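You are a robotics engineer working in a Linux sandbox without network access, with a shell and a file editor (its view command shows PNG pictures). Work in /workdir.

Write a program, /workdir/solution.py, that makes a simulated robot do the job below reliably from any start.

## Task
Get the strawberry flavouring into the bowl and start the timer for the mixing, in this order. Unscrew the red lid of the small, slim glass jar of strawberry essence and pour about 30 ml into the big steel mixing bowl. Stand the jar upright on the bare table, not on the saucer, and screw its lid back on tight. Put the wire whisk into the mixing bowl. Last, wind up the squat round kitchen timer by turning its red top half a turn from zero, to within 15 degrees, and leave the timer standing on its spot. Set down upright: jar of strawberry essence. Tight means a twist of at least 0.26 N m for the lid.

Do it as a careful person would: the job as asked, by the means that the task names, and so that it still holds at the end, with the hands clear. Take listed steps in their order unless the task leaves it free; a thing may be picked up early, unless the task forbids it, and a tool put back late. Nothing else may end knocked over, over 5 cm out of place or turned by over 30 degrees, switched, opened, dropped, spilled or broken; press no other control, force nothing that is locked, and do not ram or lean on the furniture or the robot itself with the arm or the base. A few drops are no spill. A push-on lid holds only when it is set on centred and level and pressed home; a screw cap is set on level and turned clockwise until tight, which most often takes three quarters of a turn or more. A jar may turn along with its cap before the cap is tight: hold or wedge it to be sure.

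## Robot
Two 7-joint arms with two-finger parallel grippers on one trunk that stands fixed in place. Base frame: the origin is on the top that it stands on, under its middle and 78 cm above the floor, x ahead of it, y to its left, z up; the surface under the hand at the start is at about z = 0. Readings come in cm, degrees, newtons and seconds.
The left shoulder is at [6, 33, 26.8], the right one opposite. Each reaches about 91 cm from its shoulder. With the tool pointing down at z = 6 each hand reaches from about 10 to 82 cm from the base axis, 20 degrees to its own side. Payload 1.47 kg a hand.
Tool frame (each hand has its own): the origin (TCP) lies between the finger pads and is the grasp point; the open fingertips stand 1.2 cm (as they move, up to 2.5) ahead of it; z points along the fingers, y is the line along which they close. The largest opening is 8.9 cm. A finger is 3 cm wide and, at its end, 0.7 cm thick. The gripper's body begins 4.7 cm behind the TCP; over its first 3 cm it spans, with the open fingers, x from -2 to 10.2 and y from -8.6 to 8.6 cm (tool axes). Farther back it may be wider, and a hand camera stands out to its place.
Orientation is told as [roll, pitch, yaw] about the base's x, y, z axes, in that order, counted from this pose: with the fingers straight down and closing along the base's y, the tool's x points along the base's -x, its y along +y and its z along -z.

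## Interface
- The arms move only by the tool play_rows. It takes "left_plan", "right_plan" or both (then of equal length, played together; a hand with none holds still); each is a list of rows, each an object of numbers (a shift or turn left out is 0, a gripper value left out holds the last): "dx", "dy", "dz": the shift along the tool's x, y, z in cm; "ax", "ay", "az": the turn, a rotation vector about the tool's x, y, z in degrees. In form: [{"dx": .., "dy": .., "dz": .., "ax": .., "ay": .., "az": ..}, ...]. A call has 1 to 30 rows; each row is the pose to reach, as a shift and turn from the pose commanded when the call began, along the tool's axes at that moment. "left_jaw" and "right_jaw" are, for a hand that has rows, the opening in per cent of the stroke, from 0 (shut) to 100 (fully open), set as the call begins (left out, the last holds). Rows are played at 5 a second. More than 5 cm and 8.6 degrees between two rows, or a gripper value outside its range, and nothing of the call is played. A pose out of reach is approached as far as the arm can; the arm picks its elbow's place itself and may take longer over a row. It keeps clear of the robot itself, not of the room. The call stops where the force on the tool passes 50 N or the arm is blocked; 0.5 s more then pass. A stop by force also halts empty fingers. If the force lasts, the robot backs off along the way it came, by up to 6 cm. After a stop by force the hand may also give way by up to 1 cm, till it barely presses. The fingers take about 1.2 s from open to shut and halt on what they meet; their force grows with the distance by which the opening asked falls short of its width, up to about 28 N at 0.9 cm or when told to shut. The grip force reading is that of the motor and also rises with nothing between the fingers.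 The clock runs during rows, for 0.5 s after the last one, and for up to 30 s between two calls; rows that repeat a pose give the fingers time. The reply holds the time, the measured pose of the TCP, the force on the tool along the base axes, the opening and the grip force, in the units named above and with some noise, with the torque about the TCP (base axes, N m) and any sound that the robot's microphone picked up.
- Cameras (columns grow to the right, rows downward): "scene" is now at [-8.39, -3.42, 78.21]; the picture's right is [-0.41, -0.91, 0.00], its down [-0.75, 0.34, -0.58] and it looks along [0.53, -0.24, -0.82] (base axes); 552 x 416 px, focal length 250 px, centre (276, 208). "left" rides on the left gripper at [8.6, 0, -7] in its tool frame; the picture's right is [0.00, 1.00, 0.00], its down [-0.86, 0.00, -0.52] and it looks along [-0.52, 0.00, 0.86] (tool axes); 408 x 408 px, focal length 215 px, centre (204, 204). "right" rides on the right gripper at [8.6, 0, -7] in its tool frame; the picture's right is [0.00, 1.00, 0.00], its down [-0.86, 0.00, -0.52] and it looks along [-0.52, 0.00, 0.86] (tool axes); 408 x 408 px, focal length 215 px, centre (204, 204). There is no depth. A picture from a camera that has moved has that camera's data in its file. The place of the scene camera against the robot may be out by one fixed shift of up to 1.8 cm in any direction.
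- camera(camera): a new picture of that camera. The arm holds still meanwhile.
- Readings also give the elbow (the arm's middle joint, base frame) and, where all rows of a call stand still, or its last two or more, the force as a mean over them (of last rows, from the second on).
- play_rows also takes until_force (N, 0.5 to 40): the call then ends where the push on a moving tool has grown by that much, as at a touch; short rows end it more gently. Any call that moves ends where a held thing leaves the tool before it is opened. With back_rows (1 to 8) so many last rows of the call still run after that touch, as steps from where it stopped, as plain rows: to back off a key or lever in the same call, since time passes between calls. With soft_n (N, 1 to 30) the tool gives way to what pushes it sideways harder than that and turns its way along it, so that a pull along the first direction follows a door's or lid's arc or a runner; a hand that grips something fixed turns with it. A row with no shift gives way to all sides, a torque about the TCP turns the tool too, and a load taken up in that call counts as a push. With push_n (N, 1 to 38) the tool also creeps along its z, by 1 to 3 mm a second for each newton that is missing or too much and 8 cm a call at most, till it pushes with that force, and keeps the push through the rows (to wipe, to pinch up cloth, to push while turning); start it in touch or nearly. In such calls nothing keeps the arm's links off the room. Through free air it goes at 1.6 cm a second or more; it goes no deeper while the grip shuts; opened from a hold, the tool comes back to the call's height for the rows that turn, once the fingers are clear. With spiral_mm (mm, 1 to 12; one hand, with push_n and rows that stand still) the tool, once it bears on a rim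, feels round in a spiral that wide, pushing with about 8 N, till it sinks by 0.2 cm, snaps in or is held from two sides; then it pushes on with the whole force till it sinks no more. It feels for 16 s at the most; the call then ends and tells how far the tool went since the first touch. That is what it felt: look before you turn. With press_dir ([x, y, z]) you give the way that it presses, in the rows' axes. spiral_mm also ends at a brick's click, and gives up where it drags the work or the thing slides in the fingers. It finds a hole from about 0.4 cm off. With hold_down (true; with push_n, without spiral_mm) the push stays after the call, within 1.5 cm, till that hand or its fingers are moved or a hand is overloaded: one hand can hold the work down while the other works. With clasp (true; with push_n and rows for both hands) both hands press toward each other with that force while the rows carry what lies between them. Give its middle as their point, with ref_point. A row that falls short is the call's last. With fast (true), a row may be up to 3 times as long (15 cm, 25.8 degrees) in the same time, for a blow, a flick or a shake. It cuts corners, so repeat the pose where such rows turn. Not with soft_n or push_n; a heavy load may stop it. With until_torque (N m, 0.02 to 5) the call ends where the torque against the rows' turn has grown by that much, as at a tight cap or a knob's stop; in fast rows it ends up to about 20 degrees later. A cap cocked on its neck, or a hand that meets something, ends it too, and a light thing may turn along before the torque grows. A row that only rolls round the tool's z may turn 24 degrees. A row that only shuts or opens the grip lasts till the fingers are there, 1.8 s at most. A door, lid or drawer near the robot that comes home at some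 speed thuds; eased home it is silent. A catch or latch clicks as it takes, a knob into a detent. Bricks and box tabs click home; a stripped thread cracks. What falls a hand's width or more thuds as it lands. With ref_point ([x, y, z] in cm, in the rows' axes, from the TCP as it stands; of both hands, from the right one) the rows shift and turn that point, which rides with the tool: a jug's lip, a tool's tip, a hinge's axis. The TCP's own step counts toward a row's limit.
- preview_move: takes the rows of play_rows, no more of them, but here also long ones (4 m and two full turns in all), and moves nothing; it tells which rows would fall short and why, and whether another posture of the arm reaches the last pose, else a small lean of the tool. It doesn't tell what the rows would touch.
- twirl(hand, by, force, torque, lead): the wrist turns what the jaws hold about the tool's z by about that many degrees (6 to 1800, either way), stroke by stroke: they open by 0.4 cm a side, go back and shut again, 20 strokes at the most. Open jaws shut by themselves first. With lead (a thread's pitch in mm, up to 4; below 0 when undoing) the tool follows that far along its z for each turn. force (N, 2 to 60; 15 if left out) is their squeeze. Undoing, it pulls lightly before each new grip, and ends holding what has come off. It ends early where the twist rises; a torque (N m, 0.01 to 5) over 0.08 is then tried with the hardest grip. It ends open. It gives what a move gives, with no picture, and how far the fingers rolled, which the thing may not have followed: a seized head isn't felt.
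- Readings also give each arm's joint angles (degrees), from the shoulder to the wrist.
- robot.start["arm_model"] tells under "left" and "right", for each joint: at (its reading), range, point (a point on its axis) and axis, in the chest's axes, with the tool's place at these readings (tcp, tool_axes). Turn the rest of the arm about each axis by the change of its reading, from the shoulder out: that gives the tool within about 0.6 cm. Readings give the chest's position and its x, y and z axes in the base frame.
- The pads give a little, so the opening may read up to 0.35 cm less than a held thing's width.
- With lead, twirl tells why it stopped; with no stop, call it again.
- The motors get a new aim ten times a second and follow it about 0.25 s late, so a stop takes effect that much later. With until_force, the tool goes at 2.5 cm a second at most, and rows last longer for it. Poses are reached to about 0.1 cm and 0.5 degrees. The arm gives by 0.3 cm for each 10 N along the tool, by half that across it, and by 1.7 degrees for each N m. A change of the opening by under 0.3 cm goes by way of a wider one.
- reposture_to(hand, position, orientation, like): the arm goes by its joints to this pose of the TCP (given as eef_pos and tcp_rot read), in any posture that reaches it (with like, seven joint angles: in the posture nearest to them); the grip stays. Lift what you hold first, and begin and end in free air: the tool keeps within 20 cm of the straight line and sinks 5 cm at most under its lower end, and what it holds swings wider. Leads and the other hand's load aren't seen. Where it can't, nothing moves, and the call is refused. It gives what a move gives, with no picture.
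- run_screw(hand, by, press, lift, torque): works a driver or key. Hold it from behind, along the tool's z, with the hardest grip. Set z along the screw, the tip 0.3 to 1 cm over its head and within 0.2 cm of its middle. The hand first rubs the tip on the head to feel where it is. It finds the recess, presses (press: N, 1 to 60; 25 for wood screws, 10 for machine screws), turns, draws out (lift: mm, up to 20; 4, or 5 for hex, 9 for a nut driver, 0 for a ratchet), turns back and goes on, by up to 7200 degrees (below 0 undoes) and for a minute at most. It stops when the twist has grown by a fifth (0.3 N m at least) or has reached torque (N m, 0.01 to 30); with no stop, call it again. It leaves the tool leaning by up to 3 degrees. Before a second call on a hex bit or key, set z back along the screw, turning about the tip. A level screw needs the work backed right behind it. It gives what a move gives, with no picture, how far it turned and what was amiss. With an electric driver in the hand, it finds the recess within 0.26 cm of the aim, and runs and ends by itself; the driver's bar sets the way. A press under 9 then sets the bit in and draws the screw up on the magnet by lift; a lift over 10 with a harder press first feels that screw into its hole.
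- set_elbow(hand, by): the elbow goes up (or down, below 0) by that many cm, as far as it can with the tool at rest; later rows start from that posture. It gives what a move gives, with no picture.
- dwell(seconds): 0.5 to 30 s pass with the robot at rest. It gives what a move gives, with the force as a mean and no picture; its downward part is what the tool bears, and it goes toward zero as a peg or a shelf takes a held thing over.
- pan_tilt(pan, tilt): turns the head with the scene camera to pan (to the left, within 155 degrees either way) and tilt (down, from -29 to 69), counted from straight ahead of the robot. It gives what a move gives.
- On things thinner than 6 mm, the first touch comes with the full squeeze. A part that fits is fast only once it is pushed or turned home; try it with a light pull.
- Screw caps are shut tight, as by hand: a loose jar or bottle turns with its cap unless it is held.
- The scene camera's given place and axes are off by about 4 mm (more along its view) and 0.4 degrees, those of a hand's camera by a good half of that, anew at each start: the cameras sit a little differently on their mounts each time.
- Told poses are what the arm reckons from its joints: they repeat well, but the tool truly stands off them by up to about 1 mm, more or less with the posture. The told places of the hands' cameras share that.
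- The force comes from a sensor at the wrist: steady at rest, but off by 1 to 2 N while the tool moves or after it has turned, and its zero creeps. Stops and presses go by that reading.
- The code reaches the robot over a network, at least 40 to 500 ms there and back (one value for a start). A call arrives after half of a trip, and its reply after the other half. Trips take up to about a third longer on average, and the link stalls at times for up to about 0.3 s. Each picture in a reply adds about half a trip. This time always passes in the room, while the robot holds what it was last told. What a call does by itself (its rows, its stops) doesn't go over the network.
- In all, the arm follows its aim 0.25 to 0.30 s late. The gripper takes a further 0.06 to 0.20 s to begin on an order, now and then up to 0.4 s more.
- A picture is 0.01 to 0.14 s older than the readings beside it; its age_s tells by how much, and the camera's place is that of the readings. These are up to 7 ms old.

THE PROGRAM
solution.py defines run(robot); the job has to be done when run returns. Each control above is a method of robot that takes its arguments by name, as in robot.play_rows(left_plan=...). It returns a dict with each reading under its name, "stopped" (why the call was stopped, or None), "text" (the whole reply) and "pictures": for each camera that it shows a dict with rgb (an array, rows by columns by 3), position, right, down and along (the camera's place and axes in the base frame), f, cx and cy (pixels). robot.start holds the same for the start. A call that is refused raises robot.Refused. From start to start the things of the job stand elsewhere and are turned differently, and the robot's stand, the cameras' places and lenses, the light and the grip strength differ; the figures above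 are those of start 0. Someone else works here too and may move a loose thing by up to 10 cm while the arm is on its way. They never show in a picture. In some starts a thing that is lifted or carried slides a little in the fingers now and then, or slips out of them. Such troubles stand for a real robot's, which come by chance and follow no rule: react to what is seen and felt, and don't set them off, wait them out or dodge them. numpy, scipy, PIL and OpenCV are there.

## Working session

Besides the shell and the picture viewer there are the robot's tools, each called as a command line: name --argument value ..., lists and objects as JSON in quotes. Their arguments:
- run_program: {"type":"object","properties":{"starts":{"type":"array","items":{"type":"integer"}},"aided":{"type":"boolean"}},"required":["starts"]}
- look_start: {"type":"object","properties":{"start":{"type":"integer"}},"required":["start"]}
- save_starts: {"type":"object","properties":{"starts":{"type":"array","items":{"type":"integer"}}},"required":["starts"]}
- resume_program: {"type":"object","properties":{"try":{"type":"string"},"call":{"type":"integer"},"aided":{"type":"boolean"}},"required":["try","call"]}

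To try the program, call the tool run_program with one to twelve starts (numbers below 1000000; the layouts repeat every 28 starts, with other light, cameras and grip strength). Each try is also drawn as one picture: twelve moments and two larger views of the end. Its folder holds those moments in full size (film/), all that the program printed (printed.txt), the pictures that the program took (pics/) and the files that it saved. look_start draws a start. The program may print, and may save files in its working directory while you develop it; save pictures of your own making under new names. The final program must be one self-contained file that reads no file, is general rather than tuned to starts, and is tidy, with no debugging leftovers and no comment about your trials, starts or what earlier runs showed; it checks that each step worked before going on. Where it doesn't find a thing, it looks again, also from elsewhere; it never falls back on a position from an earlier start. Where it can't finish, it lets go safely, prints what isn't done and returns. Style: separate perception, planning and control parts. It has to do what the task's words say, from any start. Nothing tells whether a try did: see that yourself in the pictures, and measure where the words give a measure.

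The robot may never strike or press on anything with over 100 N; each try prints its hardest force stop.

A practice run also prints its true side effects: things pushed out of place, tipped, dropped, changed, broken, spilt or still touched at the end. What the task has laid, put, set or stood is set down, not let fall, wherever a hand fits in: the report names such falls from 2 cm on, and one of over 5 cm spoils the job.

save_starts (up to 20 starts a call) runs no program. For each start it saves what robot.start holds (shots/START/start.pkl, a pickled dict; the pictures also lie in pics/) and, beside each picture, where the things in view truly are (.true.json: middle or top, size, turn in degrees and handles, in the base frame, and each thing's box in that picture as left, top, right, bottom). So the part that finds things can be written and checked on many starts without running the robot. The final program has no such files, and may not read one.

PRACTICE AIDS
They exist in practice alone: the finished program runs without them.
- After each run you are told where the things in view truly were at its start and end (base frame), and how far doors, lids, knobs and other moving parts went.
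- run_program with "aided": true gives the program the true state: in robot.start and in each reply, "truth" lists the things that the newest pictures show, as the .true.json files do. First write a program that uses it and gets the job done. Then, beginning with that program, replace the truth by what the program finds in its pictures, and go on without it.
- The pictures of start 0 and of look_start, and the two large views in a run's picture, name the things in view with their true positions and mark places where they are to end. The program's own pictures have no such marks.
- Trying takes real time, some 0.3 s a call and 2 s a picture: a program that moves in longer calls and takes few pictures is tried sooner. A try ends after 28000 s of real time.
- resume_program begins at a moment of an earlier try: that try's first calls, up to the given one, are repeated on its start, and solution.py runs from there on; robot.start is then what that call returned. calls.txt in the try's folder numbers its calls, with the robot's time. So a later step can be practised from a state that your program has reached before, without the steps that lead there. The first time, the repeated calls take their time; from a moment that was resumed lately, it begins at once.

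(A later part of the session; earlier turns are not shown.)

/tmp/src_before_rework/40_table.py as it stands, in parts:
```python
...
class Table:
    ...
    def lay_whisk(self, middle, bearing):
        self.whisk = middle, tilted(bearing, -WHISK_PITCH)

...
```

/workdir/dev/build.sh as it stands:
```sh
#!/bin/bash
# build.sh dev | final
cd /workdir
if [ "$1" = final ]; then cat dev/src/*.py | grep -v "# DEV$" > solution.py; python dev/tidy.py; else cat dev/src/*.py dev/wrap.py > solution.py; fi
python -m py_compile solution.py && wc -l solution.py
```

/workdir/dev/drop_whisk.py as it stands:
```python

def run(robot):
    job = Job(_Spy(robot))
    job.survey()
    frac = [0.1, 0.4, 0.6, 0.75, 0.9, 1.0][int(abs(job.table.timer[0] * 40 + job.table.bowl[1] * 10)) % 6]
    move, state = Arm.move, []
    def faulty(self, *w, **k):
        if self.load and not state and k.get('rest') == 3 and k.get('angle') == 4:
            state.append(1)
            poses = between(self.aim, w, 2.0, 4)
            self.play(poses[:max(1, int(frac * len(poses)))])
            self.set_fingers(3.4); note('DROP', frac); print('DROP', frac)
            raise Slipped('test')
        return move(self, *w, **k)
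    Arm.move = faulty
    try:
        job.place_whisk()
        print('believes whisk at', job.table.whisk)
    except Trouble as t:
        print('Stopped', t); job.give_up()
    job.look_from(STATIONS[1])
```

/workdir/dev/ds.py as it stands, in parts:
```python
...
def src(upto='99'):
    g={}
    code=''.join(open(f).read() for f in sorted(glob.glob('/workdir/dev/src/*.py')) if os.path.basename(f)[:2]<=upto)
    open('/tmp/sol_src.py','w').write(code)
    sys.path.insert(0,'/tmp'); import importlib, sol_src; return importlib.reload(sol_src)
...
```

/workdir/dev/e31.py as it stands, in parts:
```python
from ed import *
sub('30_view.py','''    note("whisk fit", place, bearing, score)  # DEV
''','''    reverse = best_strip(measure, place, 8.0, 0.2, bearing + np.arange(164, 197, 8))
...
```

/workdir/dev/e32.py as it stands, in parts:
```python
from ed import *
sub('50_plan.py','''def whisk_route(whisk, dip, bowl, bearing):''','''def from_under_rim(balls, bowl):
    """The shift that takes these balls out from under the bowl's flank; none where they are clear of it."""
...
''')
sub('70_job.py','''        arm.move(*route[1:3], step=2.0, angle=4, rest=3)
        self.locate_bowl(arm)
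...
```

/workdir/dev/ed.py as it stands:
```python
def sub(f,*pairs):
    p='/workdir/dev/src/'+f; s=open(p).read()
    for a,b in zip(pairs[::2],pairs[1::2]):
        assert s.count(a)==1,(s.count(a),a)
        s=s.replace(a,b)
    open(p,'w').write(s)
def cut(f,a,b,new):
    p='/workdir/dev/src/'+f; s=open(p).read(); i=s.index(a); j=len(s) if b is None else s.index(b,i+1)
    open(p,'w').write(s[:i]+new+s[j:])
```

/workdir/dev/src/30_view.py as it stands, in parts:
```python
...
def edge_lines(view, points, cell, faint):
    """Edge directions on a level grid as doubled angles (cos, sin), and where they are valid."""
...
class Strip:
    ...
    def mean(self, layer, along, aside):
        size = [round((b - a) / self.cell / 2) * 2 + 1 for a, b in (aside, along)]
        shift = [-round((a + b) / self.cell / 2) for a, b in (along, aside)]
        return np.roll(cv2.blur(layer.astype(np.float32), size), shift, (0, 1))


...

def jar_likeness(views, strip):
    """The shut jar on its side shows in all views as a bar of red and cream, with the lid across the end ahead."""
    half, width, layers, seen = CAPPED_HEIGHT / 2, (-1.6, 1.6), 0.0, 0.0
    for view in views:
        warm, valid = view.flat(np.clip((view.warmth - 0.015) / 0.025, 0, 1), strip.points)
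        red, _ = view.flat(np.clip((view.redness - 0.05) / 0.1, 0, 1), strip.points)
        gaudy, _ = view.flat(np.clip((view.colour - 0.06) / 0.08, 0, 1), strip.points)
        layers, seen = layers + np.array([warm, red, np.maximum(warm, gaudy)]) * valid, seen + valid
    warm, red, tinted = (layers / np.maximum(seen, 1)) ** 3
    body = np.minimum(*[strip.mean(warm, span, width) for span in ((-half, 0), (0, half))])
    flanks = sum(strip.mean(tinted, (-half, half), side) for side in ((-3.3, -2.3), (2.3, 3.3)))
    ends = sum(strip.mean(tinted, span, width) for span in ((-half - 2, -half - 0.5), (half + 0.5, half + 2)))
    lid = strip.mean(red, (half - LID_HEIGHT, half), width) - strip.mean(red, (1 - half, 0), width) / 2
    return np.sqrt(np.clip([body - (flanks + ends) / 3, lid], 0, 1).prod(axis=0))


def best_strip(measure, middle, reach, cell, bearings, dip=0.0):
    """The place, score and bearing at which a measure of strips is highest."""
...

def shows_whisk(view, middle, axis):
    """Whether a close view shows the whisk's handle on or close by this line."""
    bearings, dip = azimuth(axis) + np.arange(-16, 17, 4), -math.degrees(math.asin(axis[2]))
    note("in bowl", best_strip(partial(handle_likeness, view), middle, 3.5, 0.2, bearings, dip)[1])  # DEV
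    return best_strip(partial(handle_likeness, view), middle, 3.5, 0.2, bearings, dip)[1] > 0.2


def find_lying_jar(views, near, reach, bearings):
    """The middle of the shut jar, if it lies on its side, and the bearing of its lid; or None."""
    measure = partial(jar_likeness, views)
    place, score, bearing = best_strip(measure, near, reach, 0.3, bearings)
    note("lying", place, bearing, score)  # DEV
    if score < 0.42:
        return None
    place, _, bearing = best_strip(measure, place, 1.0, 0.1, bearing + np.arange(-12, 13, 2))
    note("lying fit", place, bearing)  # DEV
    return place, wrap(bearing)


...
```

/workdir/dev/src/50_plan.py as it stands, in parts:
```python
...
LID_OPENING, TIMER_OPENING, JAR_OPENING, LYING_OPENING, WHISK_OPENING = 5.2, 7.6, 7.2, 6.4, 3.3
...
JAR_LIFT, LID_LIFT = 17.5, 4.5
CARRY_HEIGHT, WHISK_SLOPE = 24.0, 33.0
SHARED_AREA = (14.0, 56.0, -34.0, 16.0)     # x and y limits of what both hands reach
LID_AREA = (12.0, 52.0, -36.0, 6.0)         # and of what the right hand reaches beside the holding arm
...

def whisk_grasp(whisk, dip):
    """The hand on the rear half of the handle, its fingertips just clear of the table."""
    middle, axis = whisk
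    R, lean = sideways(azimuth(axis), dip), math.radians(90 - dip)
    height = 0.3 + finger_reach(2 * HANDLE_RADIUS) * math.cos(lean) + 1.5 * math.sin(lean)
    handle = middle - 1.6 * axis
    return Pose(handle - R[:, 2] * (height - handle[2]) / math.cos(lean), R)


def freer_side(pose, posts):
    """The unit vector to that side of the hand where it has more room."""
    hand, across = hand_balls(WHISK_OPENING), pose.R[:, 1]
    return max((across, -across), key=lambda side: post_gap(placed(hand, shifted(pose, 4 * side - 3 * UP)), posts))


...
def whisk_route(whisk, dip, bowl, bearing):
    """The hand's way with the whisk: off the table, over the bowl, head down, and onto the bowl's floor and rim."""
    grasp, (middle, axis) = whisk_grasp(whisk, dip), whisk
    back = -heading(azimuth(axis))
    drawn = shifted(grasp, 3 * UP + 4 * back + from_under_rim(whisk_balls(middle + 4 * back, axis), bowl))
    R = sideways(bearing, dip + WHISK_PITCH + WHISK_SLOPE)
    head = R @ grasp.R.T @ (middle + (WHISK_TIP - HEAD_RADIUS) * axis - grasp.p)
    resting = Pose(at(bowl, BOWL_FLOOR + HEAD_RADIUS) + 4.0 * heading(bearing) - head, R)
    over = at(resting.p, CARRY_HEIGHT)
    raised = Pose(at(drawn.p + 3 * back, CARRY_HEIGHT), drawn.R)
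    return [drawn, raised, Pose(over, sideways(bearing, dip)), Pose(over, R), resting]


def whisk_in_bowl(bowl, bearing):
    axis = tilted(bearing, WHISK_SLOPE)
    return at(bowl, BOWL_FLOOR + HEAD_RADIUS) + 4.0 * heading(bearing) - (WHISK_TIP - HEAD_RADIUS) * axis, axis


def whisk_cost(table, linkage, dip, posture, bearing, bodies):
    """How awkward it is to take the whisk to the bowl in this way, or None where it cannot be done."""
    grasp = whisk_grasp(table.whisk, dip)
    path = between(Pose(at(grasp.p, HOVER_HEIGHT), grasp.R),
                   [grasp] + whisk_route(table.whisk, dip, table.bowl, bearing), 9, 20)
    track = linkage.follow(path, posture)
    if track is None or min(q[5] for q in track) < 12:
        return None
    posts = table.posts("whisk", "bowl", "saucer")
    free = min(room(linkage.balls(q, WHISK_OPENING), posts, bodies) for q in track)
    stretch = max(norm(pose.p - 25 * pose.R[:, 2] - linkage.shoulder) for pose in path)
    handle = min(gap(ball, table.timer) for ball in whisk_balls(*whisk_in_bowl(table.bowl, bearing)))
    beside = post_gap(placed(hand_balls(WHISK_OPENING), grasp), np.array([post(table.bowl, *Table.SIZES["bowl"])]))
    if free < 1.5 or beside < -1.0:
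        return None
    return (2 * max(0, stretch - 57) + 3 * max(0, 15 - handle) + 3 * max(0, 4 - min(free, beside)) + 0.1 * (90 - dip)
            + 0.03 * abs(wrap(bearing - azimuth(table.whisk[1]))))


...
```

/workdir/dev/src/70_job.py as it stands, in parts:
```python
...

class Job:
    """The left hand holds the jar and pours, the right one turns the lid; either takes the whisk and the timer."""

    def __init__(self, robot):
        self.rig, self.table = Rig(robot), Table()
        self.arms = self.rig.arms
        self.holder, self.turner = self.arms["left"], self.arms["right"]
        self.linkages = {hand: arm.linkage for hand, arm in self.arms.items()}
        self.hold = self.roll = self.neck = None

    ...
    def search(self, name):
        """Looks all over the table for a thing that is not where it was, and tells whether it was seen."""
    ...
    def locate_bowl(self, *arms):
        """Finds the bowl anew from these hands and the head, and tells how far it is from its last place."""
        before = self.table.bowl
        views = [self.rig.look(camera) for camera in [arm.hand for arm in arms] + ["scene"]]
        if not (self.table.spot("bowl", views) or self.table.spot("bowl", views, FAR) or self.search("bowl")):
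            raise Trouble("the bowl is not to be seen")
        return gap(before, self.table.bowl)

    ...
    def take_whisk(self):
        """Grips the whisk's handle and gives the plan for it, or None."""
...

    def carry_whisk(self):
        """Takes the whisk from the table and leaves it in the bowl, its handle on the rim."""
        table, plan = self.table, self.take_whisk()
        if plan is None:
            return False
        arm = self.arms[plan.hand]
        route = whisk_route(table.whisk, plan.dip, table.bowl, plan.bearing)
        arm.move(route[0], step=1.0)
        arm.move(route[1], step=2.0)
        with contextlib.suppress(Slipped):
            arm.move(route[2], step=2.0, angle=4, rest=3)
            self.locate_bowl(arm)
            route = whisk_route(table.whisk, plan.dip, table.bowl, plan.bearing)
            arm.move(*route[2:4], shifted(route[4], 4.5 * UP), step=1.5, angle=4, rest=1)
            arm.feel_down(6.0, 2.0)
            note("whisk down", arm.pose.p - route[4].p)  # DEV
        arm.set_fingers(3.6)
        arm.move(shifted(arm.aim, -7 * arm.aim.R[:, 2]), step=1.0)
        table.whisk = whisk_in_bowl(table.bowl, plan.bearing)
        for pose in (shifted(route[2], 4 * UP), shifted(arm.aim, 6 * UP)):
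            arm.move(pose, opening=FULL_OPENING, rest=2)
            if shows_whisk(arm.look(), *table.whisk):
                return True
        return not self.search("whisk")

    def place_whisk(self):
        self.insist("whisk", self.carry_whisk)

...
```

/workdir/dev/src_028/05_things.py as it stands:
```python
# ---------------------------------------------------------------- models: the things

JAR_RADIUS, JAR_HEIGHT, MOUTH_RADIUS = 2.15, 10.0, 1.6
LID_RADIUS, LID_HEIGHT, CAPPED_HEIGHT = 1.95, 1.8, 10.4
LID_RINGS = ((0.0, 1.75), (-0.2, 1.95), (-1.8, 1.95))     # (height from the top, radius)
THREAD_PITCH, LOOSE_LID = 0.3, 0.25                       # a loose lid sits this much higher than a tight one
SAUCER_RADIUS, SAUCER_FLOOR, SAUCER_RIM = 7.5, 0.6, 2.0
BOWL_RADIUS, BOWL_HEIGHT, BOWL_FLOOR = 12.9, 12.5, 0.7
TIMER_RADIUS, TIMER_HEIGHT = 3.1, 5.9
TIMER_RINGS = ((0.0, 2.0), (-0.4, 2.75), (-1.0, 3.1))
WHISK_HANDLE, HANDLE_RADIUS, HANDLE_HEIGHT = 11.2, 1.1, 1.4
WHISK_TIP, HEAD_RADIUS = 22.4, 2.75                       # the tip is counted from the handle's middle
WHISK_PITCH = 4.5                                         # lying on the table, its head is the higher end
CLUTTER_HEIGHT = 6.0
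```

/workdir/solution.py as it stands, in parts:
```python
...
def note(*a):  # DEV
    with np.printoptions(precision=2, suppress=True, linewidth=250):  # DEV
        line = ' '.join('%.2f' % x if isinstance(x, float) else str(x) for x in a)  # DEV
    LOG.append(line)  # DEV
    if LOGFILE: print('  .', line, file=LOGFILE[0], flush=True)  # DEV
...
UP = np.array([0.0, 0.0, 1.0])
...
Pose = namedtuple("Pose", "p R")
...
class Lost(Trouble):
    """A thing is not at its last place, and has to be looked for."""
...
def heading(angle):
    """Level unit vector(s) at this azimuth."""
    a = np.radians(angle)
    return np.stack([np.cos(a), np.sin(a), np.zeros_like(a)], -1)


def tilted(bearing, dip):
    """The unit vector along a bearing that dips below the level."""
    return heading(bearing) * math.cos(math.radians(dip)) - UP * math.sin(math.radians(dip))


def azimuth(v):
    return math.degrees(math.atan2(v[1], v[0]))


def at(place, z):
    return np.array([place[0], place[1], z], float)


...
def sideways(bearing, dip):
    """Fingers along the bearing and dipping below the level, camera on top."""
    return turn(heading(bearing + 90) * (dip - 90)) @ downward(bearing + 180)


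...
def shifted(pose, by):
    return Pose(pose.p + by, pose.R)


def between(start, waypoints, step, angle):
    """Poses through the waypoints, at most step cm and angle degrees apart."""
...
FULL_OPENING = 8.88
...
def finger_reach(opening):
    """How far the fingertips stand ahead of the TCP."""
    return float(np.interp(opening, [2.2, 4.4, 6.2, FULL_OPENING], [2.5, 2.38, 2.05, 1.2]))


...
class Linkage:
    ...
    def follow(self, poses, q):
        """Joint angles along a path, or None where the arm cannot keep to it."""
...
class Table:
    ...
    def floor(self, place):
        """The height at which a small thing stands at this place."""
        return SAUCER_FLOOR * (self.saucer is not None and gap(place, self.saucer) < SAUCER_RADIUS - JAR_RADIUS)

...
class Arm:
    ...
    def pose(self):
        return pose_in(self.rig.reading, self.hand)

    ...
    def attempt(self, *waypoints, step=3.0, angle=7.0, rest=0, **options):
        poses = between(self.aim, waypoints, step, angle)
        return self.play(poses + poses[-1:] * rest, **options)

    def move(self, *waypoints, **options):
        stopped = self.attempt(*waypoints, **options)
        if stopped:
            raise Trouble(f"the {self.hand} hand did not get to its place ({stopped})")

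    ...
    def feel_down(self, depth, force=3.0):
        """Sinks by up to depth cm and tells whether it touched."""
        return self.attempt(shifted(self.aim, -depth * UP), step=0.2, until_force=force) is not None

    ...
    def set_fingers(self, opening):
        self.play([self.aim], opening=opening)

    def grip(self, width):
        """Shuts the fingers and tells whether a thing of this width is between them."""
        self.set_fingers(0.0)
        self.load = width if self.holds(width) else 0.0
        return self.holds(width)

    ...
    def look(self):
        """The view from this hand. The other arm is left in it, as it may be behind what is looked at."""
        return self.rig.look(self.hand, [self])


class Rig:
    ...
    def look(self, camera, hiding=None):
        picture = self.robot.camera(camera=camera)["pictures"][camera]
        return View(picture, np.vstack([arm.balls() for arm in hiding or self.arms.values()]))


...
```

```bash
cd /workdir/dev; export OMP_NUM_THREADS=1; cat ed.py | head -20; cat > e33.py <<'E'
from ed import *
sub('05_things.py','''WHISK_PITCH = 4.5                                         # lying on the table, its head is the higher end
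''','''WHISK_PITCH = 4.5                                         # lying on the table, its head is the higher end
WHISK_SLOPE = 33.0                                        # leaning in the bowl, its head is the lower end
''')
sub('50_plan.py','''CARRY_HEIGHT, WHISK_SLOPE = 24.0, 33.0
''','''CARRY_HEIGHT = 24.0
''')
cut('50_plan.py','def whisk_in_bowl(','def whisk_cost(','')
cut('50_plan.py','def whisk_grasp(','def freer_side(','''def whisk_grasp(whisk, dip):
    """The hand on the rear half of the handle, its fingertips just clear of what the handle rests on."""
    (middle, axis), lean = whisk, math.radians(90 - dip)
    R = sideways(azimuth(axis), dip + WHISK_PITCH - math.degrees(math.asin(axis[2])))
    height = 0.12 - HANDLE_RADIUS + finger_reach(2 * HANDLE_RADIUS) * math.cos(lean) + 1.5 * math.sin(lean)
    return Pose(middle - 1.6 * axis - R[:, 2] * height / math.cos(lean), R)


''')
sub('50_plan.py','''    R = sideways(bearing, dip + WHISK_PITCH + WHISK_SLOPE)
    head = R @ grasp.R.T @ (middle + (WHISK_TIP - HEAD_RADIUS) * axis - grasp.p)
    resting = Pose(at(bowl, BOWL_FLOOR + HEAD_RADIUS) + 4.0 * heading(bearing) - head, R)
''','''    resting = whisk_grasp(whisk_in_bowl(bowl, bearing), dip)
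''')
sub('50_plan.py','Pose(over, R), resting]','Pose(over, resting.R), resting]')
sub('30_view.py','''def jar_likeness(''','''def leaning_likeness(view, strip):
    """In the bowl, the whisk shows against the smooth steel as the two edges of its handle and a fan of wires."""
    half, lines = WHISK_HANDLE / 2, -edge_lines(view, strip.points, strip.cell, 0.15)[0]
    handle = np.minimum(*[strip.mean(lines, (-2, half), side) for side in ((-1.4, -0.6), (0.6, 1.4))])
    wires = np.min([strip.mean(lines, (half + a, half + a + 4), (-width, width))
                    for a, width in ((1, 1.0), (5, 1.6), (9, 2.2))], axis=0)
    flanks = sum(strip.mean(np.clip(lines, 0, 1), (0, half + 4), side) for side in ((-3.6, -2.4), (2.4, 3.6))) / 2
    return np.sqrt(np.clip([handle - flanks, wires - flanks], 0, 1).prod(axis=0))


def jar_likeness(''')
cut('30_view.py','def shows_whisk(','def find_lying_jar(','''def whisk_in_bowl(bowl, bearing):
    """The middle of the handle and the axis of a whisk with its head on the bowl's floor and its handle on the rim."""
    axis = tilted(bearing, WHISK_SLOPE)
    return at(bowl, BOWL_FLOOR + HEAD_RADIUS) + 4.0 * heading(bearing) - (WHISK_TIP - HEAD_RADIUS) * axis, axis


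def find_leaning_whisk(view, bowl):
    """The middle of the handle and the axis of the whisk, if the view shows it leaning in the bowl; or None."""
    matches = [best_strip(partial(leaning_likeness, view), whisk_in_bowl(bowl, bearing)[0], 2.5, 0.2, [bearing],
                          WHISK_SLOPE) for bearing in range(0, 360, 6)]
    place, score, bearing = max(matches, key=lambda match: match[1])
    note("in bowl", place, bearing, score)  # DEV
    (middle, axis), side = whisk_in_bowl(bowl, bearing), heading(bearing + 90)
    return (middle + side * ((place - middle) @ side), axis) if score > 0.2 else None


''')
cut('70_job.py','    def carry_whisk(self):','    def place_whisk(','''    def lay_whisk(self, arm, plan):
        """Takes the held whisk into the bowl, and tells whether it was still held when it met the floor."""
        route = whisk_route(self.table.whisk, plan.dip, self.table.bowl, plan.bearing)
        arm.move(route[0], step=1.0)
        arm.move(route[1], step=2.0)
        with contextlib.suppress(Slipped):
            arm.move(route[2], step=2.0, angle=4, rest=3)
            self.locate_bowl(arm)
            route = whisk_route(self.table.whisk, plan.dip, self.table.bowl, plan.bearing)
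            arm.move(*route[2:4], shifted(route[4], 4.5 * UP), step=1.5, angle=4, rest=1)
            arm.feel_down(6.0, 2.0)
            note("whisk down", arm.pose.p - route[4].p)  # DEV
        return bool(arm.load)

    def reseat_whisk(self, arm, plan):
        """Takes hold of a whisk that has fallen into the bowl, eases it up and sets it down on the floor and rim."""
        grasp = whisk_grasp(self.table.whisk, plan.dip)
        above, deep = (shifted(grasp, depth * grasp.R[:, 2]) for depth in (-7.0, 0.8))
        if arm.linkage.follow(between(arm.aim, [above, deep], 6, 15), arm.joints):
            arm.move(above, rest=1, opening=WHISK_OPENING + 2)
            arm.attempt(deep, step=0.5, rest=1, until_force=4)
            with contextlib.suppress(Slipped):
                if arm.grip(2 * HANDLE_RADIUS):
                    arm.move(shifted(arm.aim, 3 * UP), step=0.6, rest=2)
                    arm.feel_down(4.5, 2.0)

    def leave_whisk(self, arm, plan):
        """Lets go, looks down into the bowl, and tells whether the whisk leans in it."""
        table = self.table
        over = whisk_route(table.whisk, plan.dip, table.bowl, plan.bearing)[2]
        arm.set_fingers(3.6)
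        arm.move(shifted(arm.aim, -7 * arm.aim.R[:, 2]), step=1.0)
        for offset in (4 * UP, 2 * UP + 4 * heading(plan.bearing)):
            arm.move(shifted(over, offset), opening=FULL_OPENING, rest=2)
            if leaning := find_leaning_whisk(arm.look(), table.bowl):
                table.whisk = leaning
                return True
        return False

    def carry_whisk(self):
        """Takes the whisk from the table and leaves it in the bowl. If it is not seen there, it is looked for."""
        plan = self.take_whisk()
        if plan is None:
            return False
        arm = self.arms[plan.hand]
        laid = self.lay_whisk(arm, plan)
        if not laid and self.leave_whisk(arm, plan):
            self.reseat_whisk(arm, plan)
        elif not laid:
            raise Lost("the whisk has fallen beside the bowl")
        self.table.whisk = whisk_in_bowl(self.table.bowl, plan.bearing)
        return self.leave_whisk(arm, plan) or not self.search("whisk")

''')
E
python e33.py; python - <<'E'
import sys; sys.path.insert(0,'/workdir/dev')
from ds import *
import importlib.util
sp=importlib.util.spec_from_file_location('old','/workdir/runs/030_start0/solution.py'); O=importlib.util.module_from_spec(sp); sp.loader.exec_module(O)
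S=src('79'); w=np.array([50,10,1.4]),S.tilted(10,-4.5); b=np.array([55,-15,12.5])
for dip in (75,47):
    print(O.whisk_grasp(w,dip).p-S.whisk_grasp(w,dip).p,[np.abs(a.p-c.p).max().round(3)+np.abs(a.R-c.R).max().round(3) for a,c in zip(O.whisk_route(w,dip,b,20),S.whisk_route(w,dip,b,20))])
E
```

```text
def sub(f,*pairs):
    p='/workdir/dev/src/'+f; s=open(p).read()
    for a,b in zip(pairs[::2],pairs[1::2]):
        assert s.count(a)==1,(s.count(a),a)
        s=s.replace(a,b)
    open(p,'w').write(s)
def cut(f,a,b,new):
    p='/workdir/dev/src/'+f; s=open(p).read(); i=s.index(a); j=len(s) if b is None else s.index(b,i+1)
    open(p,'w').write(s[:i]+new+s[j:])
[-0.00146045 -0.00025752  0.00553455] [np.float64(0.006), np.float64(0.001), np.float64(0.002), np.float64(0.002), np.float64(0.005)]
[-0.00508265 -0.00089621  0.00553455] [np.float64(0.006), np.float64(0.005), np.float64(0.001), np.float64(0.001), np.float64(0.008)]
```

```bash
cd /workdir/dev; export OMP_NUM_THREADS=1; cat > e34.py <<'E'
from ed import *
cut('70_job.py','    def lay_whisk(self','    def place_whisk(','''    def lay_whisk(self, arm, plan):
        """Takes the held whisk into the bowl and lets go. Tells whether it was still held when it met the floor."""
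        route = whisk_route(self.table.whisk, plan.dip, self.table.bowl, plan.bearing)
        arm.move(route[0], step=1.0)
        arm.move(route[1], step=2.0)
        with contextlib.suppress(Slipped):
            arm.move(route[2], step=2.0, angle=4, rest=3)
            self.locate_bowl(arm)
            route = whisk_route(self.table.whisk, plan.dip, self.table.bowl, plan.bearing)
            arm.move(*route[2:4], shifted(route[4], 4.5 * UP), step=1.5, angle=4, rest=1)
            arm.feel_down(6.0, 2.0)
            note("whisk down", arm.pose.p - route[4].p)  # DEV
        held = bool(arm.load)
        release_whisk(arm)
        self.table.whisk = whisk_in_bowl(self.table.bowl, plan.bearing)
        return held

    def whisk_leans(self, arm, plan):
        """Looks down into the bowl, and tells whether the whisk leans in it."""
        table = self.table
        over = whisk_route(table.whisk, plan.dip, table.bowl, plan.bearing)[2]
        for height in (4.0, 10.0):
            arm.attempt(shifted(over, height * UP), opening=FULL_OPENING, rest=2)
            if leaning := find_leaning_whisk(arm.look(), table.bowl):
                table.whisk = leaning
                return True
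        return False

    def carry_whisk(self):
        """Takes the whisk from the table and leaves it in the bowl. If it is not seen there, it is looked for."""
        plan = self.take_whisk()
        if plan is None:
            return False
        arm = self.arms[plan.hand]
        if not self.lay_whisk(arm, plan):
            if not self.whisk_leans(arm, plan):
                raise Lost("the whisk has fallen beside the bowl")
            reseat_whisk(arm, whisk_grasp(self.table.whisk, plan.dip))
        return self.whisk_leans(arm, plan) or not self.search("whisk")

''')
sub('70_job.py','''class Job:
''','''def release_whisk(arm):
    arm.set_fingers(3.6)
    arm.move(shifted(arm.aim, -7 * arm.aim.R[:, 2]), step=1.0)


def reseat_whisk(arm, grasp):
    """Takes hold of a whisk that has fallen into the bowl, eases it up and sets it down on the floor and rim."""
    above, deep = (shifted(grasp, depth * grasp.R[:, 2]) for depth in (-7.0, 0.8))
    if arm.linkage.follow(between(arm.aim, [above, deep], 6, 15), arm.joints):
        arm.move(above, rest=1, opening=WHISK_OPENING + 2)
        arm.attempt(deep, step=0.5, rest=1, until_force=4)
        with contextlib.suppress(Slipped):
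            if arm.grip(2 * HANDLE_RADIUS):
                arm.move(shifted(arm.aim, 3 * UP), step=0.6, rest=2)
                arm.feel_down(4.5, 2.0)
        release_whisk(arm)


class Job:
''')
E
python e34.py; sed -i 's/frac = \[0.1, 0.4, 0.6, 0.75, 0.9, 1.0\]\[int(abs(job.table.timer\[0\] \* 40 + job.table.bowl\[1\] \* 10)) % 6\]/frac = [0.35, 0.5, 0.6, 0.7, 0.8, 0.9, 1.0][int(abs(robot.start["pictures"]["scene"]["rgb"].astype(int).sum())) % 7]/; s/print(.believes whisk at., job.table.whisk)/pass/' drop_whisk.py; ./build.sh dev; cat drop_whisk.py >> ../solution.py
```

```text
1905 solution.py
```

run_program --starts '[3,7,4,5,8,12,24,20,21,16]' --aided true

```text
start 3: the program ran to its end; ended at 91 s after 46 calls; force stops 0; side effects: none; picture: runs/031_start3/film.png
truly, at the start (base frame, cm): jar of strawberry essence middle [33.3, -18.0, 5.6], turned -90.0 degrees; steel mixing bowl middle [63.1, -18.3, 6.3], turned 1.0 degrees; work table top [32.0, 25.0, 0.0], turned -90.0 degrees; whisk middle [58.3, 17.2, 2.7], turned 0.0 degrees; dial middle [18.1, -3.9, 4.8], turned to 0.0 degrees (shut 0.0, open 355.0); lid middle [33.3, -18.0, 10.1], turned -90.0 degrees; saucer middle [33.3, -18.0, 1.0], turned -90.0 degrees; rose middle [39.8, -36.2, 4.0], turned -90.0 degrees; leafy cutting middle [39.9, -39.3, 4.3], turned -90.0 degrees; lid middle [73.8, 23.0, 26.8], turned -90.0 degrees; sieve middle [40.0, 30.6, 2.7], turned -146.0 degrees; small glass middle [40.0, -37.0, 2.3], turned -90.0 degrees; kitchen timer middle [18.1, -3.9, 1.7], turned -179.0 degrees; glass plate middle [44.6, 32.4, 1.1], turned -90.0 degrees
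truly, at the end (base frame, cm): jar of strawberry essence middle [33.3, -18.0, 5.6], turned -90.0 degrees; steel mixing bowl middle [63.1, -18.3, 6.3], turned 1.0 degrees; work table top [32.0, 25.0, 0.0], turned -90.0 degrees; whisk middle [57.7, -19.5, 9.5], turned 4.0 degrees; dial middle [18.1, -3.9, 4.8], turned to 0.0 degrees (shut 0.0, open 355.0); lid middle [73.8, 23.0, 26.8], turned -90.0 degrees; lid middle [33.3, -18.0, 10.1], turned -90.0 degrees; sunflower oil bottle middle [73.8, 23.0, 13.7], turned -90.0 degrees; rose middle [39.8, -36.2, 4.0], turned -90.0 degrees; dish of oil middle [70.3, 10.0, 2.3], turned -90.0 degrees; sieve middle [40.0, 30.6, 2.7], turned -146.0 degrees; leafy cutting middle [39.9, -39.3, 4.3], turned -90.0 degrees; lid middle [74.8, 35.0, 9.5], turned -100.0 degrees; glass plate middle [44.6, 32.4, 1.1], turned -90.0 degrees; saucer middle [33.3, -18.0, 1.0], turned -90.0 degrees; small glass middle [40.0, -37.0, 2.3], turned -90.0 degrees
truly, parts that move: dial turns from 0 (shut) to 355 (open) degrees: 0 at the start, 0 to 0 on the way, 0 at the end
DROP 0.8

start 7: the program ran to its end; ended at 85 s after 46 calls; force stops 0; side effects: whisk was dropped, not set down; whisk was let fall 14 cm into its place; picture: runs/031_start7/film.png
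truly, at the start (base frame, cm): jar of strawberry essence middle [30.0, -27.0, 5.6], turned -90.0 degrees; steel mixing bowl middle [65.5, -25.3, 6.3], turned -91.0 degrees; work table top [32.0, 20.0, 0.0], turned -90.0 degrees; whisk middle [55.0, 8.2, 2.7], turned 0.0 degrees; dial middle [9.6, -7.4, 4.8], turned to 0.0 degrees (shut 0.0, open 355.0); lid middle [70.5, 14.0, 26.8], turned -90.0 degrees; lid middle [30.0, -27.0, 10.1], turned -90.0 degrees; sunflower oil bottle middle [70.5, 14.0, 13.7], turned -90.0 degrees; dish of oil middle [67.0, 1.0, 2.3], turned -90.0 degrees; rose middle [39.8, -41.2, 4.0], turned -90.0 degrees; sieve middle [36.6, 21.5, 2.7], turned -146.0 degrees; saucer middle [30.0, -27.0, 1.0], turned -90.0 degrees; leafy cutting middle [39.9, -44.3, 4.3], turned -90.0 degrees; glass plate middle [41.2, 23.3, 1.1], turned -90.0 degrees
truly, at the end (base frame, cm): jar of strawberry essence middle [30.0, -27.0, 5.6], turned -90.0 degrees; steel mixing bowl middle [65.5, -25.3, 6.3], turned -91.0 degrees; work table top [32.0, 20.0, 0.0], turned -90.0 degrees; whisk middle [60.0, -24.8, 9.5], turned -11.0 degrees; dial middle [9.6, -7.4, 4.8], turned to 0.0 degrees (shut 0.0, open 355.0); sunflower oil bottle middle [70.5, 14.0, 13.7], turned -90.0 degrees; lid middle [71.5, 26.0, 9.5], turned -100.0 degrees; lid middle [30.0, -27.0, 10.1], turned -90.0 degrees; lid middle [69.0, 34.0, 9.5], turned -85.0 degrees; sieve middle [36.6, 21.5, 2.7], turned -146.0 degrees; glass plate middle [41.2, 23.3, 1.1], turned -90.0 degrees; salt jar middle [71.5, 26.0, 5.0], turned -100.0 degrees; dish of oil middle [67.0, 1.0, 2.3], turned -90.0 degrees; rose middle [39.8, -41.2, 4.0], turned -90.0 degrees; baking powder jar middle [69.0, 34.0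, 5.0], turned -85.0 degrees; leafy cutting middle [39.9, -44.3, 4.3], turned -90.0 degrees
truly, parts that move: dial turns from 0 (shut) to 355 (open) degrees: 0 at the start, 0 to 0 on the way, 0 at the end
DROP 0.8

start 4: the program ran to its end; ended at 138 s after 73 calls; force stops 0; side effects: none; picture: runs/031_start4/film.png
truly, at the start (base frame, cm): jar of strawberry essence middle [35.0, -26.6, 5.6], turned -90.0 degrees; steel mixing bowl middle [64.3, -19.0, 6.3], turned -4.0 degrees; work table top [37.0, 20.0, 0.0], turned -90.0 degrees; whisk middle [60.0, 8.6, 2.7], turned 0.0 degrees; dial middle [13.7, -4.1, 4.8], turned to 0.0 degrees (shut 0.0, open 355.0); lid middle [35.0, -26.6, 10.1], turned -90.0 degrees; sieve middle [41.6, 22.0, 2.7], turned -146.0 degrees; glass plate middle [46.2, 23.8, 1.1], turned -90.0 degrees; saucer middle [35.0, -26.6, 1.0], turned -90.0 degrees; kitchen timer middle [13.7, -4.1, 1.7], turned 178.0 degrees; rose middle [44.8, -41.2, 4.0], turned -90.0 degrees; leafy cutting middle [44.9, -44.3, 4.3], turned -90.0 degrees; sunflower oil bottle middle [75.5, 14.4, 13.7], turned -90.0 degrees
truly, at the end (base frame, cm): jar of strawberry essence middle [35.0, -26.6, 5.6], turned -90.0 degrees; steel mixing bowl middle [64.3, -19.0, 6.3], turned -4.0 degrees; work table top [37.0, 20.0, 0.0], turned -90.0 degrees; whisk middle [59.2, -17.3, 9.7], turned -21.0 degrees; dial middle [13.7, -4.1, 4.8], turned to 0.0 degrees (shut 0.0, open 355.0); lid middle [35.0, -26.6, 10.1], turned -90.0 degrees; sunflower oil bottle middle [75.5, 14.4, 13.7], turned -90.0 degrees; sieve middle [41.6, 22.0, 2.7], turned -146.0 degrees; glass plate middle [46.2, 23.8, 1.1], turned -90.0 degrees; lid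 middle [76.5, 26.4, 9.5], turned -100.0 degrees; rose middle [44.8, -41.2, 4.0], turned -90.0 degrees; lid middle [74.0, 34.4, 9.5], turned -85.0 degrees; leafy cutting middle [44.9, -44.3, 4.3], turned -90.0 degrees; saucer middle [35.0, -26.6, 1.0], turned -90.0 degrees; salt jar middle [76.5, 26.4, 5.0], turned -100.0 degrees; dish of oil middle [72.0, 1.4, 2.3], turned -90.0 degrees
truly, parts that move: dial turns from 0 (shut) to 355 (open) degrees: 0 at the start, 0 to 0 on the way, 0 at the end
DROP 0.5

start 5: the program ran to its end; ended at 103 s after 46 calls; force stops 0; side effects: none; picture: runs/031_start5/film.png
truly, at the start (base frame, cm): jar of strawberry essence middle [35.0, -24.3, 5.6], turned -90.0 degrees; steel mixing bowl middle [59.0, -16.3, 6.3], turned -90.0 degrees; work table top [37.0, 25.0, 0.0], turned -90.0 degrees; whisk middle [60.0, 11.0, 2.7], turned 0.0 degrees; dial middle [41.0, -8.6, 4.8], turned to 0.0 degrees (shut 0.0, open 355.0); lid middle [35.0, -24.3, 10.1], turned -90.0 degrees; lid middle [75.5, 16.7, 26.8], turned -90.0 degrees; sieve middle [41.6, 24.3, 2.7], turned -146.0 degrees; rose middle [44.8, -36.2, 4.0], turned -90.0 degrees; kitchen timer middle [41.0, -8.6, 1.7], turned -172.0 degrees; saucer middle [35.0, -24.3, 1.0], turned -90.0 degrees; glass plate middle [46.2, 26.1, 1.1], turned -90.0 degrees; leafy cutting middle [44.9, -39.3, 4.3], turned -90.0 degrees
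truly, at the end (base frame, cm): jar of strawberry essence middle [35.0, -24.3, 5.6], turned -90.0 degrees; steel mixing bowl middle [59.1, -16.3, 6.3], turned -90.0 degrees; work table top [37.0, 25.0, 0.0], turned -90.0 degrees; whisk middle [53.7, -16.0, 9.7], turned -3.0 degrees; dial middle [41.0, -8.6, 4.8], turned to 0.0 degrees (shut 0.0, open 355.0); lid middle [35.0, -24.3, 10.1], turned -90.0 degrees; sunflower oil bottle middle [75.5, 16.7, 13.7], turned -90.0 degrees; rose middle [44.8, -36.2, 4.0], turned -90.0 degrees; sieve middle [41.6, 24.3, 2.7], turned -146.0 degrees; kitchen timer middle [41.0, -8.6, 1.7], turned -172.0 degrees; leafy cutting middle [44.9, -39.3, 4.3], turned -90.0 degrees; glass plate middle [46.2, 26.1, 1.1], turned -90.0 degrees; lid middle [76.5, 28.7, 9.5], turned -100.0 degrees; small glass middle [45.0, -37.0, 2.3], turned -90.0 degrees; saucer middle [35.0, -24.3, 1.0], turned -90.0 degrees; lid middle [74.0, 36.7, 9.5], turned -85.0 degrees
truly, parts that move: dial turns from 0 (shut) to 355 (open) degrees: 0 at the start, 0 to 0 on the way, 0 at the end
DROP 0.7

start 8: the program ran to its end; ended at 136 s after 73 calls; force stops 0; side effects: none; picture: runs/031_start8/film.png
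truly, at the start (base frame, cm): jar of strawberry essence middle [28.5, -23.0, 5.6], turned -90.0 degrees; steel mixing bowl middle [57.2, -18.1, 6.3], turned 88.0 degrees; work table top [27.0, 20.0, 0.0], turned -90.0 degrees; whisk middle [53.4, 12.2, 2.7], turned 0.0 degrees; dial middle [27.4, 1.6, 4.8], turned to 0.0 degrees (shut 0.0, open 355.0); lid middle [28.5, -23.0, 10.1], turned -90.0 degrees; rose middle [34.8, -41.2, 4.0], turned -90.0 degrees; leafy cutting middle [34.9, -44.3, 4.3], turned -90.0 degrees; kitchen timer middle [27.4, 1.6, 1.7], turned -115.0 degrees; small glass middle [35.0, -42.0, 2.3], turned -90.0 degrees; saucer middle [28.5, -23.0, 1.0], turned -90.0 degrees; lid middle [69.0, 18.0, 26.8], turned -90.0 degrees
truly, at the end (base frame, cm): jar of strawberry essence middle [28.5, -23.0, 5.6], turned -90.0 degrees; steel mixing bowl middle [57.2, -18.1, 6.3], turned 88.0 degrees; work table top [27.0, 20.0, 0.0], turned -90.0 degrees; whisk middle [51.5, -17.5, 9.2], turned -4.0 degrees; dial middle [27.4, 1.6, 4.8], turned to 0.0 degrees (shut 0.0, open 355.0); lid middle [69.0, 18.0, 26.8], turned -90.0 degrees; sunflower oil bottle middle [69.0, 18.0, 13.7], turned -90.0 degrees; lid middle [70.0, 30.0, 9.5], turned -100.0 degrees; lid middle [28.5, -23.0, 10.1], turned -90.0 degrees; dish of oil middle [65.5, 5.0, 2.3], turned -90.0 degrees; lid middle [67.5, 38.0, 9.5], turned -85.0 degrees; sieve middle [35.1, 25.6, 2.7], turned -146.0 degrees; salt jar middle [70.0, 30.0, 5.0], turned -100.0 degrees; glass plate middle [39.7, 27.4, 1.1], turned -90.0 degrees; baking powder jar middle [67.5, 38.0, 5.0], turned -85.0 degrees; rose middle [34.8, -41.2, 4.0], turned -90.0 degrees
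truly, parts that move: dial turns from 0 (shut) to 355 (open) degrees: 0 at the start, 0 to 0 on the way, 0 at the end
DROP 0.5

start 12: the program ran to its end; ended at 92 s after 46 calls; force stops 0; side effects: whisk was dropped, not set down; whisk was let fall 13 cm into its place; picture: runs/031_start12/film.png
truly, at the start (base frame, cm): jar of strawberry essence middle [30.0, -27.4, 5.6], turned -90.0 degrees; steel mixing bowl middle [54.1, -21.6, 6.3], turned -87.0 degrees; work table top [32.0, 20.0, 0.0], turned -90.0 degrees; whisk middle [55.0, 7.8, 2.7], turned 0.0 degrees; dial middle [24.3, -9.4, 4.8], turned to 0.0 degrees (shut 0.0, open 355.0); lid middle [30.0, -27.4, 10.1], turned -90.0 degrees; lid middle [70.5, 13.6, 26.8], turned -90.0 degrees; rose middle [39.8, -41.2, 4.0], turned -90.0 degrees; saucer middle [30.0, -27.4, 1.0], turned -90.0 degrees; leafy cutting middle [39.9, -44.3, 4.3], turned -90.0 degrees; kitchen timer middle [24.3, -9.4, 1.7], turned 53.0 degrees; small glass middle [40.0, -42.0, 2.3], turned -90.0 degrees
truly, at the end (base frame, cm): jar of strawberry essence middle [30.0, -27.4, 5.6], turned -90.0 degrees; steel mixing bowl middle [54.1, -21.6, 6.3], turned -87.0 degrees; work table top [32.0, 20.0, 0.0], turned -90.0 degrees; whisk middle [48.9, -23.0, 9.8], turned 11.0 degrees; dial middle [24.3, -9.4, 4.8], turned to 0.0 degrees (shut 0.0, open 355.0); sunflower oil bottle middle [70.5, 13.6, 13.7], turned -90.0 degrees; lid middle [71.5, 25.6, 9.5], turned -100.0 degrees; lid middle [30.0, -27.4, 10.1], turned -90.0 degrees; lid middle [69.0, 33.6, 9.5], turned -85.0 degrees; sieve middle [36.6, 21.1, 2.7], turned -146.0 degrees; glass plate middle [41.2, 22.9, 1.1], turned -90.0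 degrees; salt jar middle [71.5, 25.6, 5.0], turned -100.0 degrees; dish of oil middle [67.0, 0.6, 2.3], turned -90.0 degrees; rose middle [39.8, -41.2, 4.0], turned -90.0 degrees; baking powder jar middle [69.0, 33.6, 5.0], turned -85.0 degrees; leafy cutting middle [39.9, -44.3, 4.3], turned -90.0 degrees
truly, parts that move: dial turns from 0 (shut) to 355 (open) degrees: 0 at the start, 0 to 0 on the way, 0 at the end
DROP 1.0

start 24: the program ran to its end; ended at 140 s after 67 calls; force stops 0; side effects: whisk was dropped, not set down; whisk was let fall 21 cm into its place; picture: runs/031_start24/film.png
truly, at the start (base frame, cm): jar of strawberry essence middle [26.1, -23.0, 5.6], turned -90.0 degrees; steel mixing bowl middle [61.2, -20.6, 6.3], turned -90.0 degrees; work table top [32.0, 20.0, 0.0], turned -90.0 degrees; whisk middle [51.1, 12.2, 2.7], turned 0.0 degrees; dial middle [41.2, -12.2, 4.8], turned to 0.0 degrees (shut 0.0, open 355.0); lid middle [66.6, 18.0, 26.8], turned -90.0 degrees; sunflower oil bottle middle [66.6, 18.0, 13.7], turned -90.0 degrees; lid middle [26.1, -23.0, 10.1], turned -90.0 degrees; rose middle [39.8, -41.2, 4.0], turned -90.0 degrees; leafy cutting middle [39.9, -44.3, 4.3], turned -90.0 degrees; dish of oil middle [63.1, 5.0, 2.3], turned -90.0 degrees; lid middle [67.6, 30.0, 9.5], turned -100.0 degrees; small glass middle [40.0, -42.0, 2.3], turned -90.0 degrees; kitchen timer middle [41.2, -12.2, 1.7], turned 159.0 degrees; saucer middle [26.1, -23.0, 1.0], turned -90.0 degrees; salt jar middle [67.6, 30.0, 5.0], turned -100.0 degrees
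truly, at the end (base frame, cm): jar of strawberry essence middle [26.1, -23.0, 5.6], turned -90.0 degrees; steel mixing bowl middle [61.2, -20.6, 6.3], turned -90.0 degrees; work table top [32.0, 20.0, 0.0], turned -90.0 degrees; whisk middle [51.5, -5.3, 2.7], turned 10.0 degrees; dial middle [41.2, -12.2, 4.8], turned to 0.0 degrees (shut 0.0, open 355.0); lid middle [66.6, 18.0, 26.8], turned -90.0 degrees; sunflower oil bottle middle [66.6, 18.0, 13.7], turned -90.0 degrees; lid middle [67.6, 30.0, 9.5], turned -100.0 degrees; kitchen timer middle [41.2, -12.2, 1.7], turned 159.0 degrees; dish of oil middle [63.1, 5.0, 2.3], turned -90.0 degrees; lid middle [65.1, 38.0, 9.5], turned -85.0 degrees; lid middle [26.1, -23.0, 10.1], turned -90.0 degrees; salt jar middle [67.6, 30.0, 5.0], turned -100.0 degrees; sieve middle [32.8, 25.6, 2.7], turned -146.0 degrees; rose middle [39.8, -41.2, 4.0], turned -90.0 degrees; glass plate middle [37.4, 27.4, 1.1], turned -90.0 degrees
truly, parts that move: dial turns from 0 (shut) to 355 (open) degrees: 0 at the start, 0 to 0 on the way, 0 at the end
DROP 0.5
Stopped the whisk is not to be seen

start 20: the program ran to its end; ended at 140 s after 67 calls; force stops 0; side effects: whisk was dropped, not set down; whisk was let fall 13 cm into its place; picture: runs/031_start20/film.png
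truly, at the start (base frame, cm): jar of strawberry essence middle [35.0, -14.8, 5.6], turned -90.0 degrees; steel mixing bowl middle [70.8, -7.1, 6.3], turned -83.0 degrees; work table top [37.0, 25.0, 0.0], turned -90.0 degrees; whisk middle [60.0, 20.4, 2.7], turned 0.0 degrees; dial middle [42.7, 10.9, 4.8], turned to 0.0 degrees (shut 0.0, open 355.0); lid middle [35.0, -14.8, 10.1], turned -90.0 degrees; rose middle [44.8, -36.2, 4.0], turned -90.0 degrees; leafy cutting middle [44.9, -39.3, 4.3], turned -90.0 degrees; small glass middle [45.0, -37.0, 2.3], turned -90.0 degrees; saucer middle [35.0, -14.8, 1.0], turned -90.0 degrees; kitchen timer middle [42.7, 10.9, 1.7], turned -178.0 degrees; lid middle [75.5, 26.2, 26.8], turned -90.0 degrees
truly, at the end (base frame, cm): jar of strawberry essence middle [35.0, -14.8, 5.6], turned -90.0 degrees; steel mixing bowl middle [70.8, -7.1, 6.3], turned -83.0 degrees; work table top [37.0, 25.0, 0.0], turned -90.0 degrees; whisk middle [52.0, -4.4, 9.4], turned -17.0 degrees; dial middle [42.7, 10.9, 4.8], turned to 0.0 degrees (shut 0.0, open 355.0); lid middle [35.0, -14.8, 10.1], turned -90.0 degrees; kitchen timer middle [42.7, 10.9, 1.7], turned -178.0 degrees; sunflower oil bottle middle [75.5, 26.2, 13.7], turned -90.0 degrees; rose middle [44.8, -36.2, 4.0], turned -90.0 degrees; leafy cutting middle [44.9, -39.3, 4.3], turned -90.0 degrees; dish of oil middle [72.0, 13.2, 2.3], turned -90.0 degrees; small glass middle [45.0, -37.0, 2.3], turned -90.0 degrees; saucer middle [35.0, -14.8, 1.0], turned -90.0 degrees; sieve middle [41.7, 33.8, 2.7], turned -146.0 degrees; glass plate middle [46.2, 35.6, 1.1], turned -90.0 degrees; lid middle [76.5, 38.2, 9.5], turned -100.0 degrees
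truly, parts that move: dial turns from 0 (shut) to 355 (open) degrees: 0 at the start, 0 to 0 on the way, 0 at the end
DROP 0.7
Stopped the whisk is not to be seen

start 21: the program ran to its end; ended at 155 s after 73 calls; force stops 0; side effects: none; picture: runs/031_start21/film.png
truly, at the start (base frame, cm): jar of strawberry essence middle [35.0, -15.6, 5.6], turned -90.0 degrees; steel mixing bowl middle [69.3, -12.0, 6.3], turned 29.0 degrees; work table top [37.0, 25.0, 0.0], turned -90.0 degrees; whisk middle [60.0, 19.6, 2.7], turned 0.0 degrees; dial middle [26.4, 2.4, 4.8], turned to 0.0 degrees (shut 0.0, open 355.0); lid middle [35.0, -15.6, 10.1], turned -90.0 degrees; rose middle [44.8, -36.2, 4.0], turned -90.0 degrees; saucer middle [35.0, -15.6, 1.0], turned -90.0 degrees; leafy cutting middle [44.9, -39.3, 4.3], turned -90.0 degrees; lid middle [75.5, 25.4, 26.8], turned -90.0 degrees; kitchen timer middle [26.4, 2.4, 1.7], turned -49.0 degrees
truly, at the end (base frame, cm): jar of strawberry essence middle [35.0, -15.6, 5.6], turned -90.0 degrees; steel mixing bowl middle [69.3, -12.0, 6.3], turned 29.0 degrees; work table top [37.0, 25.0, 0.0], turned -90.0 degrees; whisk middle [63.9, -11.2, 9.7], turned -2.0 degrees; dial middle [26.4, 2.4, 4.8], turned to 0.0 degrees (shut 0.0, open 355.0); lid middle [35.0, -15.6, 10.1], turned -90.0 degrees; sunflower oil bottle middle [75.5, 25.4, 13.7], turned -90.0 degrees; rose middle [44.8, -36.2, 4.0], turned -90.0 degrees; leafy cutting middle [44.9, -39.3, 4.3], turned -90.0 degrees; dish of oil middle [72.0, 12.4, 2.3], turned -90.0 degrees; sieve middle [41.6, 32.9, 2.7], turned -146.0 degrees; saucer middle [35.0, -15.6, 1.0], turned -90.0 degrees; small glass middle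 [45.0, -37.0, 2.3], turned -90.0 degrees; glass plate middle [46.2, 34.7, 1.1], turned -90.0 degrees; lid middle [76.5, 37.4, 9.5], turned -100.0 degrees
truly, parts that move: dial turns from 0 (shut) to 355 (open) degrees: 0 at the start, 0 to 0 on the way, 0 at the end
DROP 0.5

start 16: the program ran to its end; ended at 85 s after 46 calls; force stops 0; side effects: whisk was dropped, not set down; whisk was let fall 13 cm into its place; picture: runs/031_start16/film.png
truly, at the start (base frame, cm): jar of strawberry essence middle [30.0, -26.6, 5.6], turned -90.0 degrees; steel mixing bowl middle [54.0, -18.6, 6.3], turned -90.0 degrees; work table top [32.0, 20.0, 0.0], turned -90.0 degrees; whisk middle [55.0, 8.6, 2.7], turned 0.0 degrees; dial middle [35.4, -12.7, 4.8], turned to 0.0 degrees (shut 0.0, open 355.0); lid middle [70.5, 14.4, 26.8], turned -90.0 degrees; lid middle [30.0, -26.6, 10.1], turned -90.0 degrees; sunflower oil bottle middle [70.5, 14.4, 13.7], turned -90.0 degrees; kitchen timer middle [35.4, -12.7, 1.7], turned -177.0 degrees; sieve middle [36.6, 22.0, 2.7], turned -146.0 degrees; dish of oil middle [67.0, 1.4, 2.3], turned -90.0 degrees; glass plate middle [41.2, 23.8, 1.1], turned -90.0 degrees; rose middle [39.8, -41.2, 4.0], turned -90.0 degrees; saucer middle [30.0, -26.6, 1.0], turned -90.0 degrees; lid middle [71.5, 26.4, 9.5], turned -100.0 degrees; leafy cutting middle [39.9, -44.3, 4.3], turned -90.0 degrees
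truly, at the end (base frame, cm): jar of strawberry essence middle [30.0, -26.6, 5.6], turned -90.0 degrees; steel mixing bowl middle [54.1, -18.5, 6.3], turned -90.0 degrees; work table top [32.0, 20.0, 0.0], turned -90.0 degrees; whisk middle [49.5, -21.1, 9.7], turned 29.0 degrees; dial middle [35.4, -12.7, 4.8], turned to 0.0 degrees (shut 0.0, open 355.0); lid middle [70.5, 14.4, 26.8], turned -90.0 degrees; sunflower oil bottle middle [70.5, 14.4, 13.7], turned -90.0 degrees; lid middle [71.5, 26.4, 9.5], turned -100.0 degrees; lid middle [30.0, -26.6, 10.1], turned -90.0 degrees; lid middle [69.0, 34.4, 9.5], turned -85.0 degrees; sieve middle [36.6, 22.0, 2.7], turned -146.0 degrees; glass plate middle [41.2, 23.8, 1.1], turned -90.0 degrees; salt jar middle [71.5, 26.4, 5.0], turned -100.0 degrees; kitchen timer middle [35.4, -12.7, 1.7], turned -177.0 degrees; dish of oil middle [67.0, 1.4, 2.3], turned -90.0 degrees; rose middle [39.8, -41.2, 4.0], turned -90.0 degrees
truly, parts that move: dial turns from 0 (shut) to 355 (open) degrees: 0 at the start, 0 to 0 on the way, 0 at the end
DROP 0.9
```

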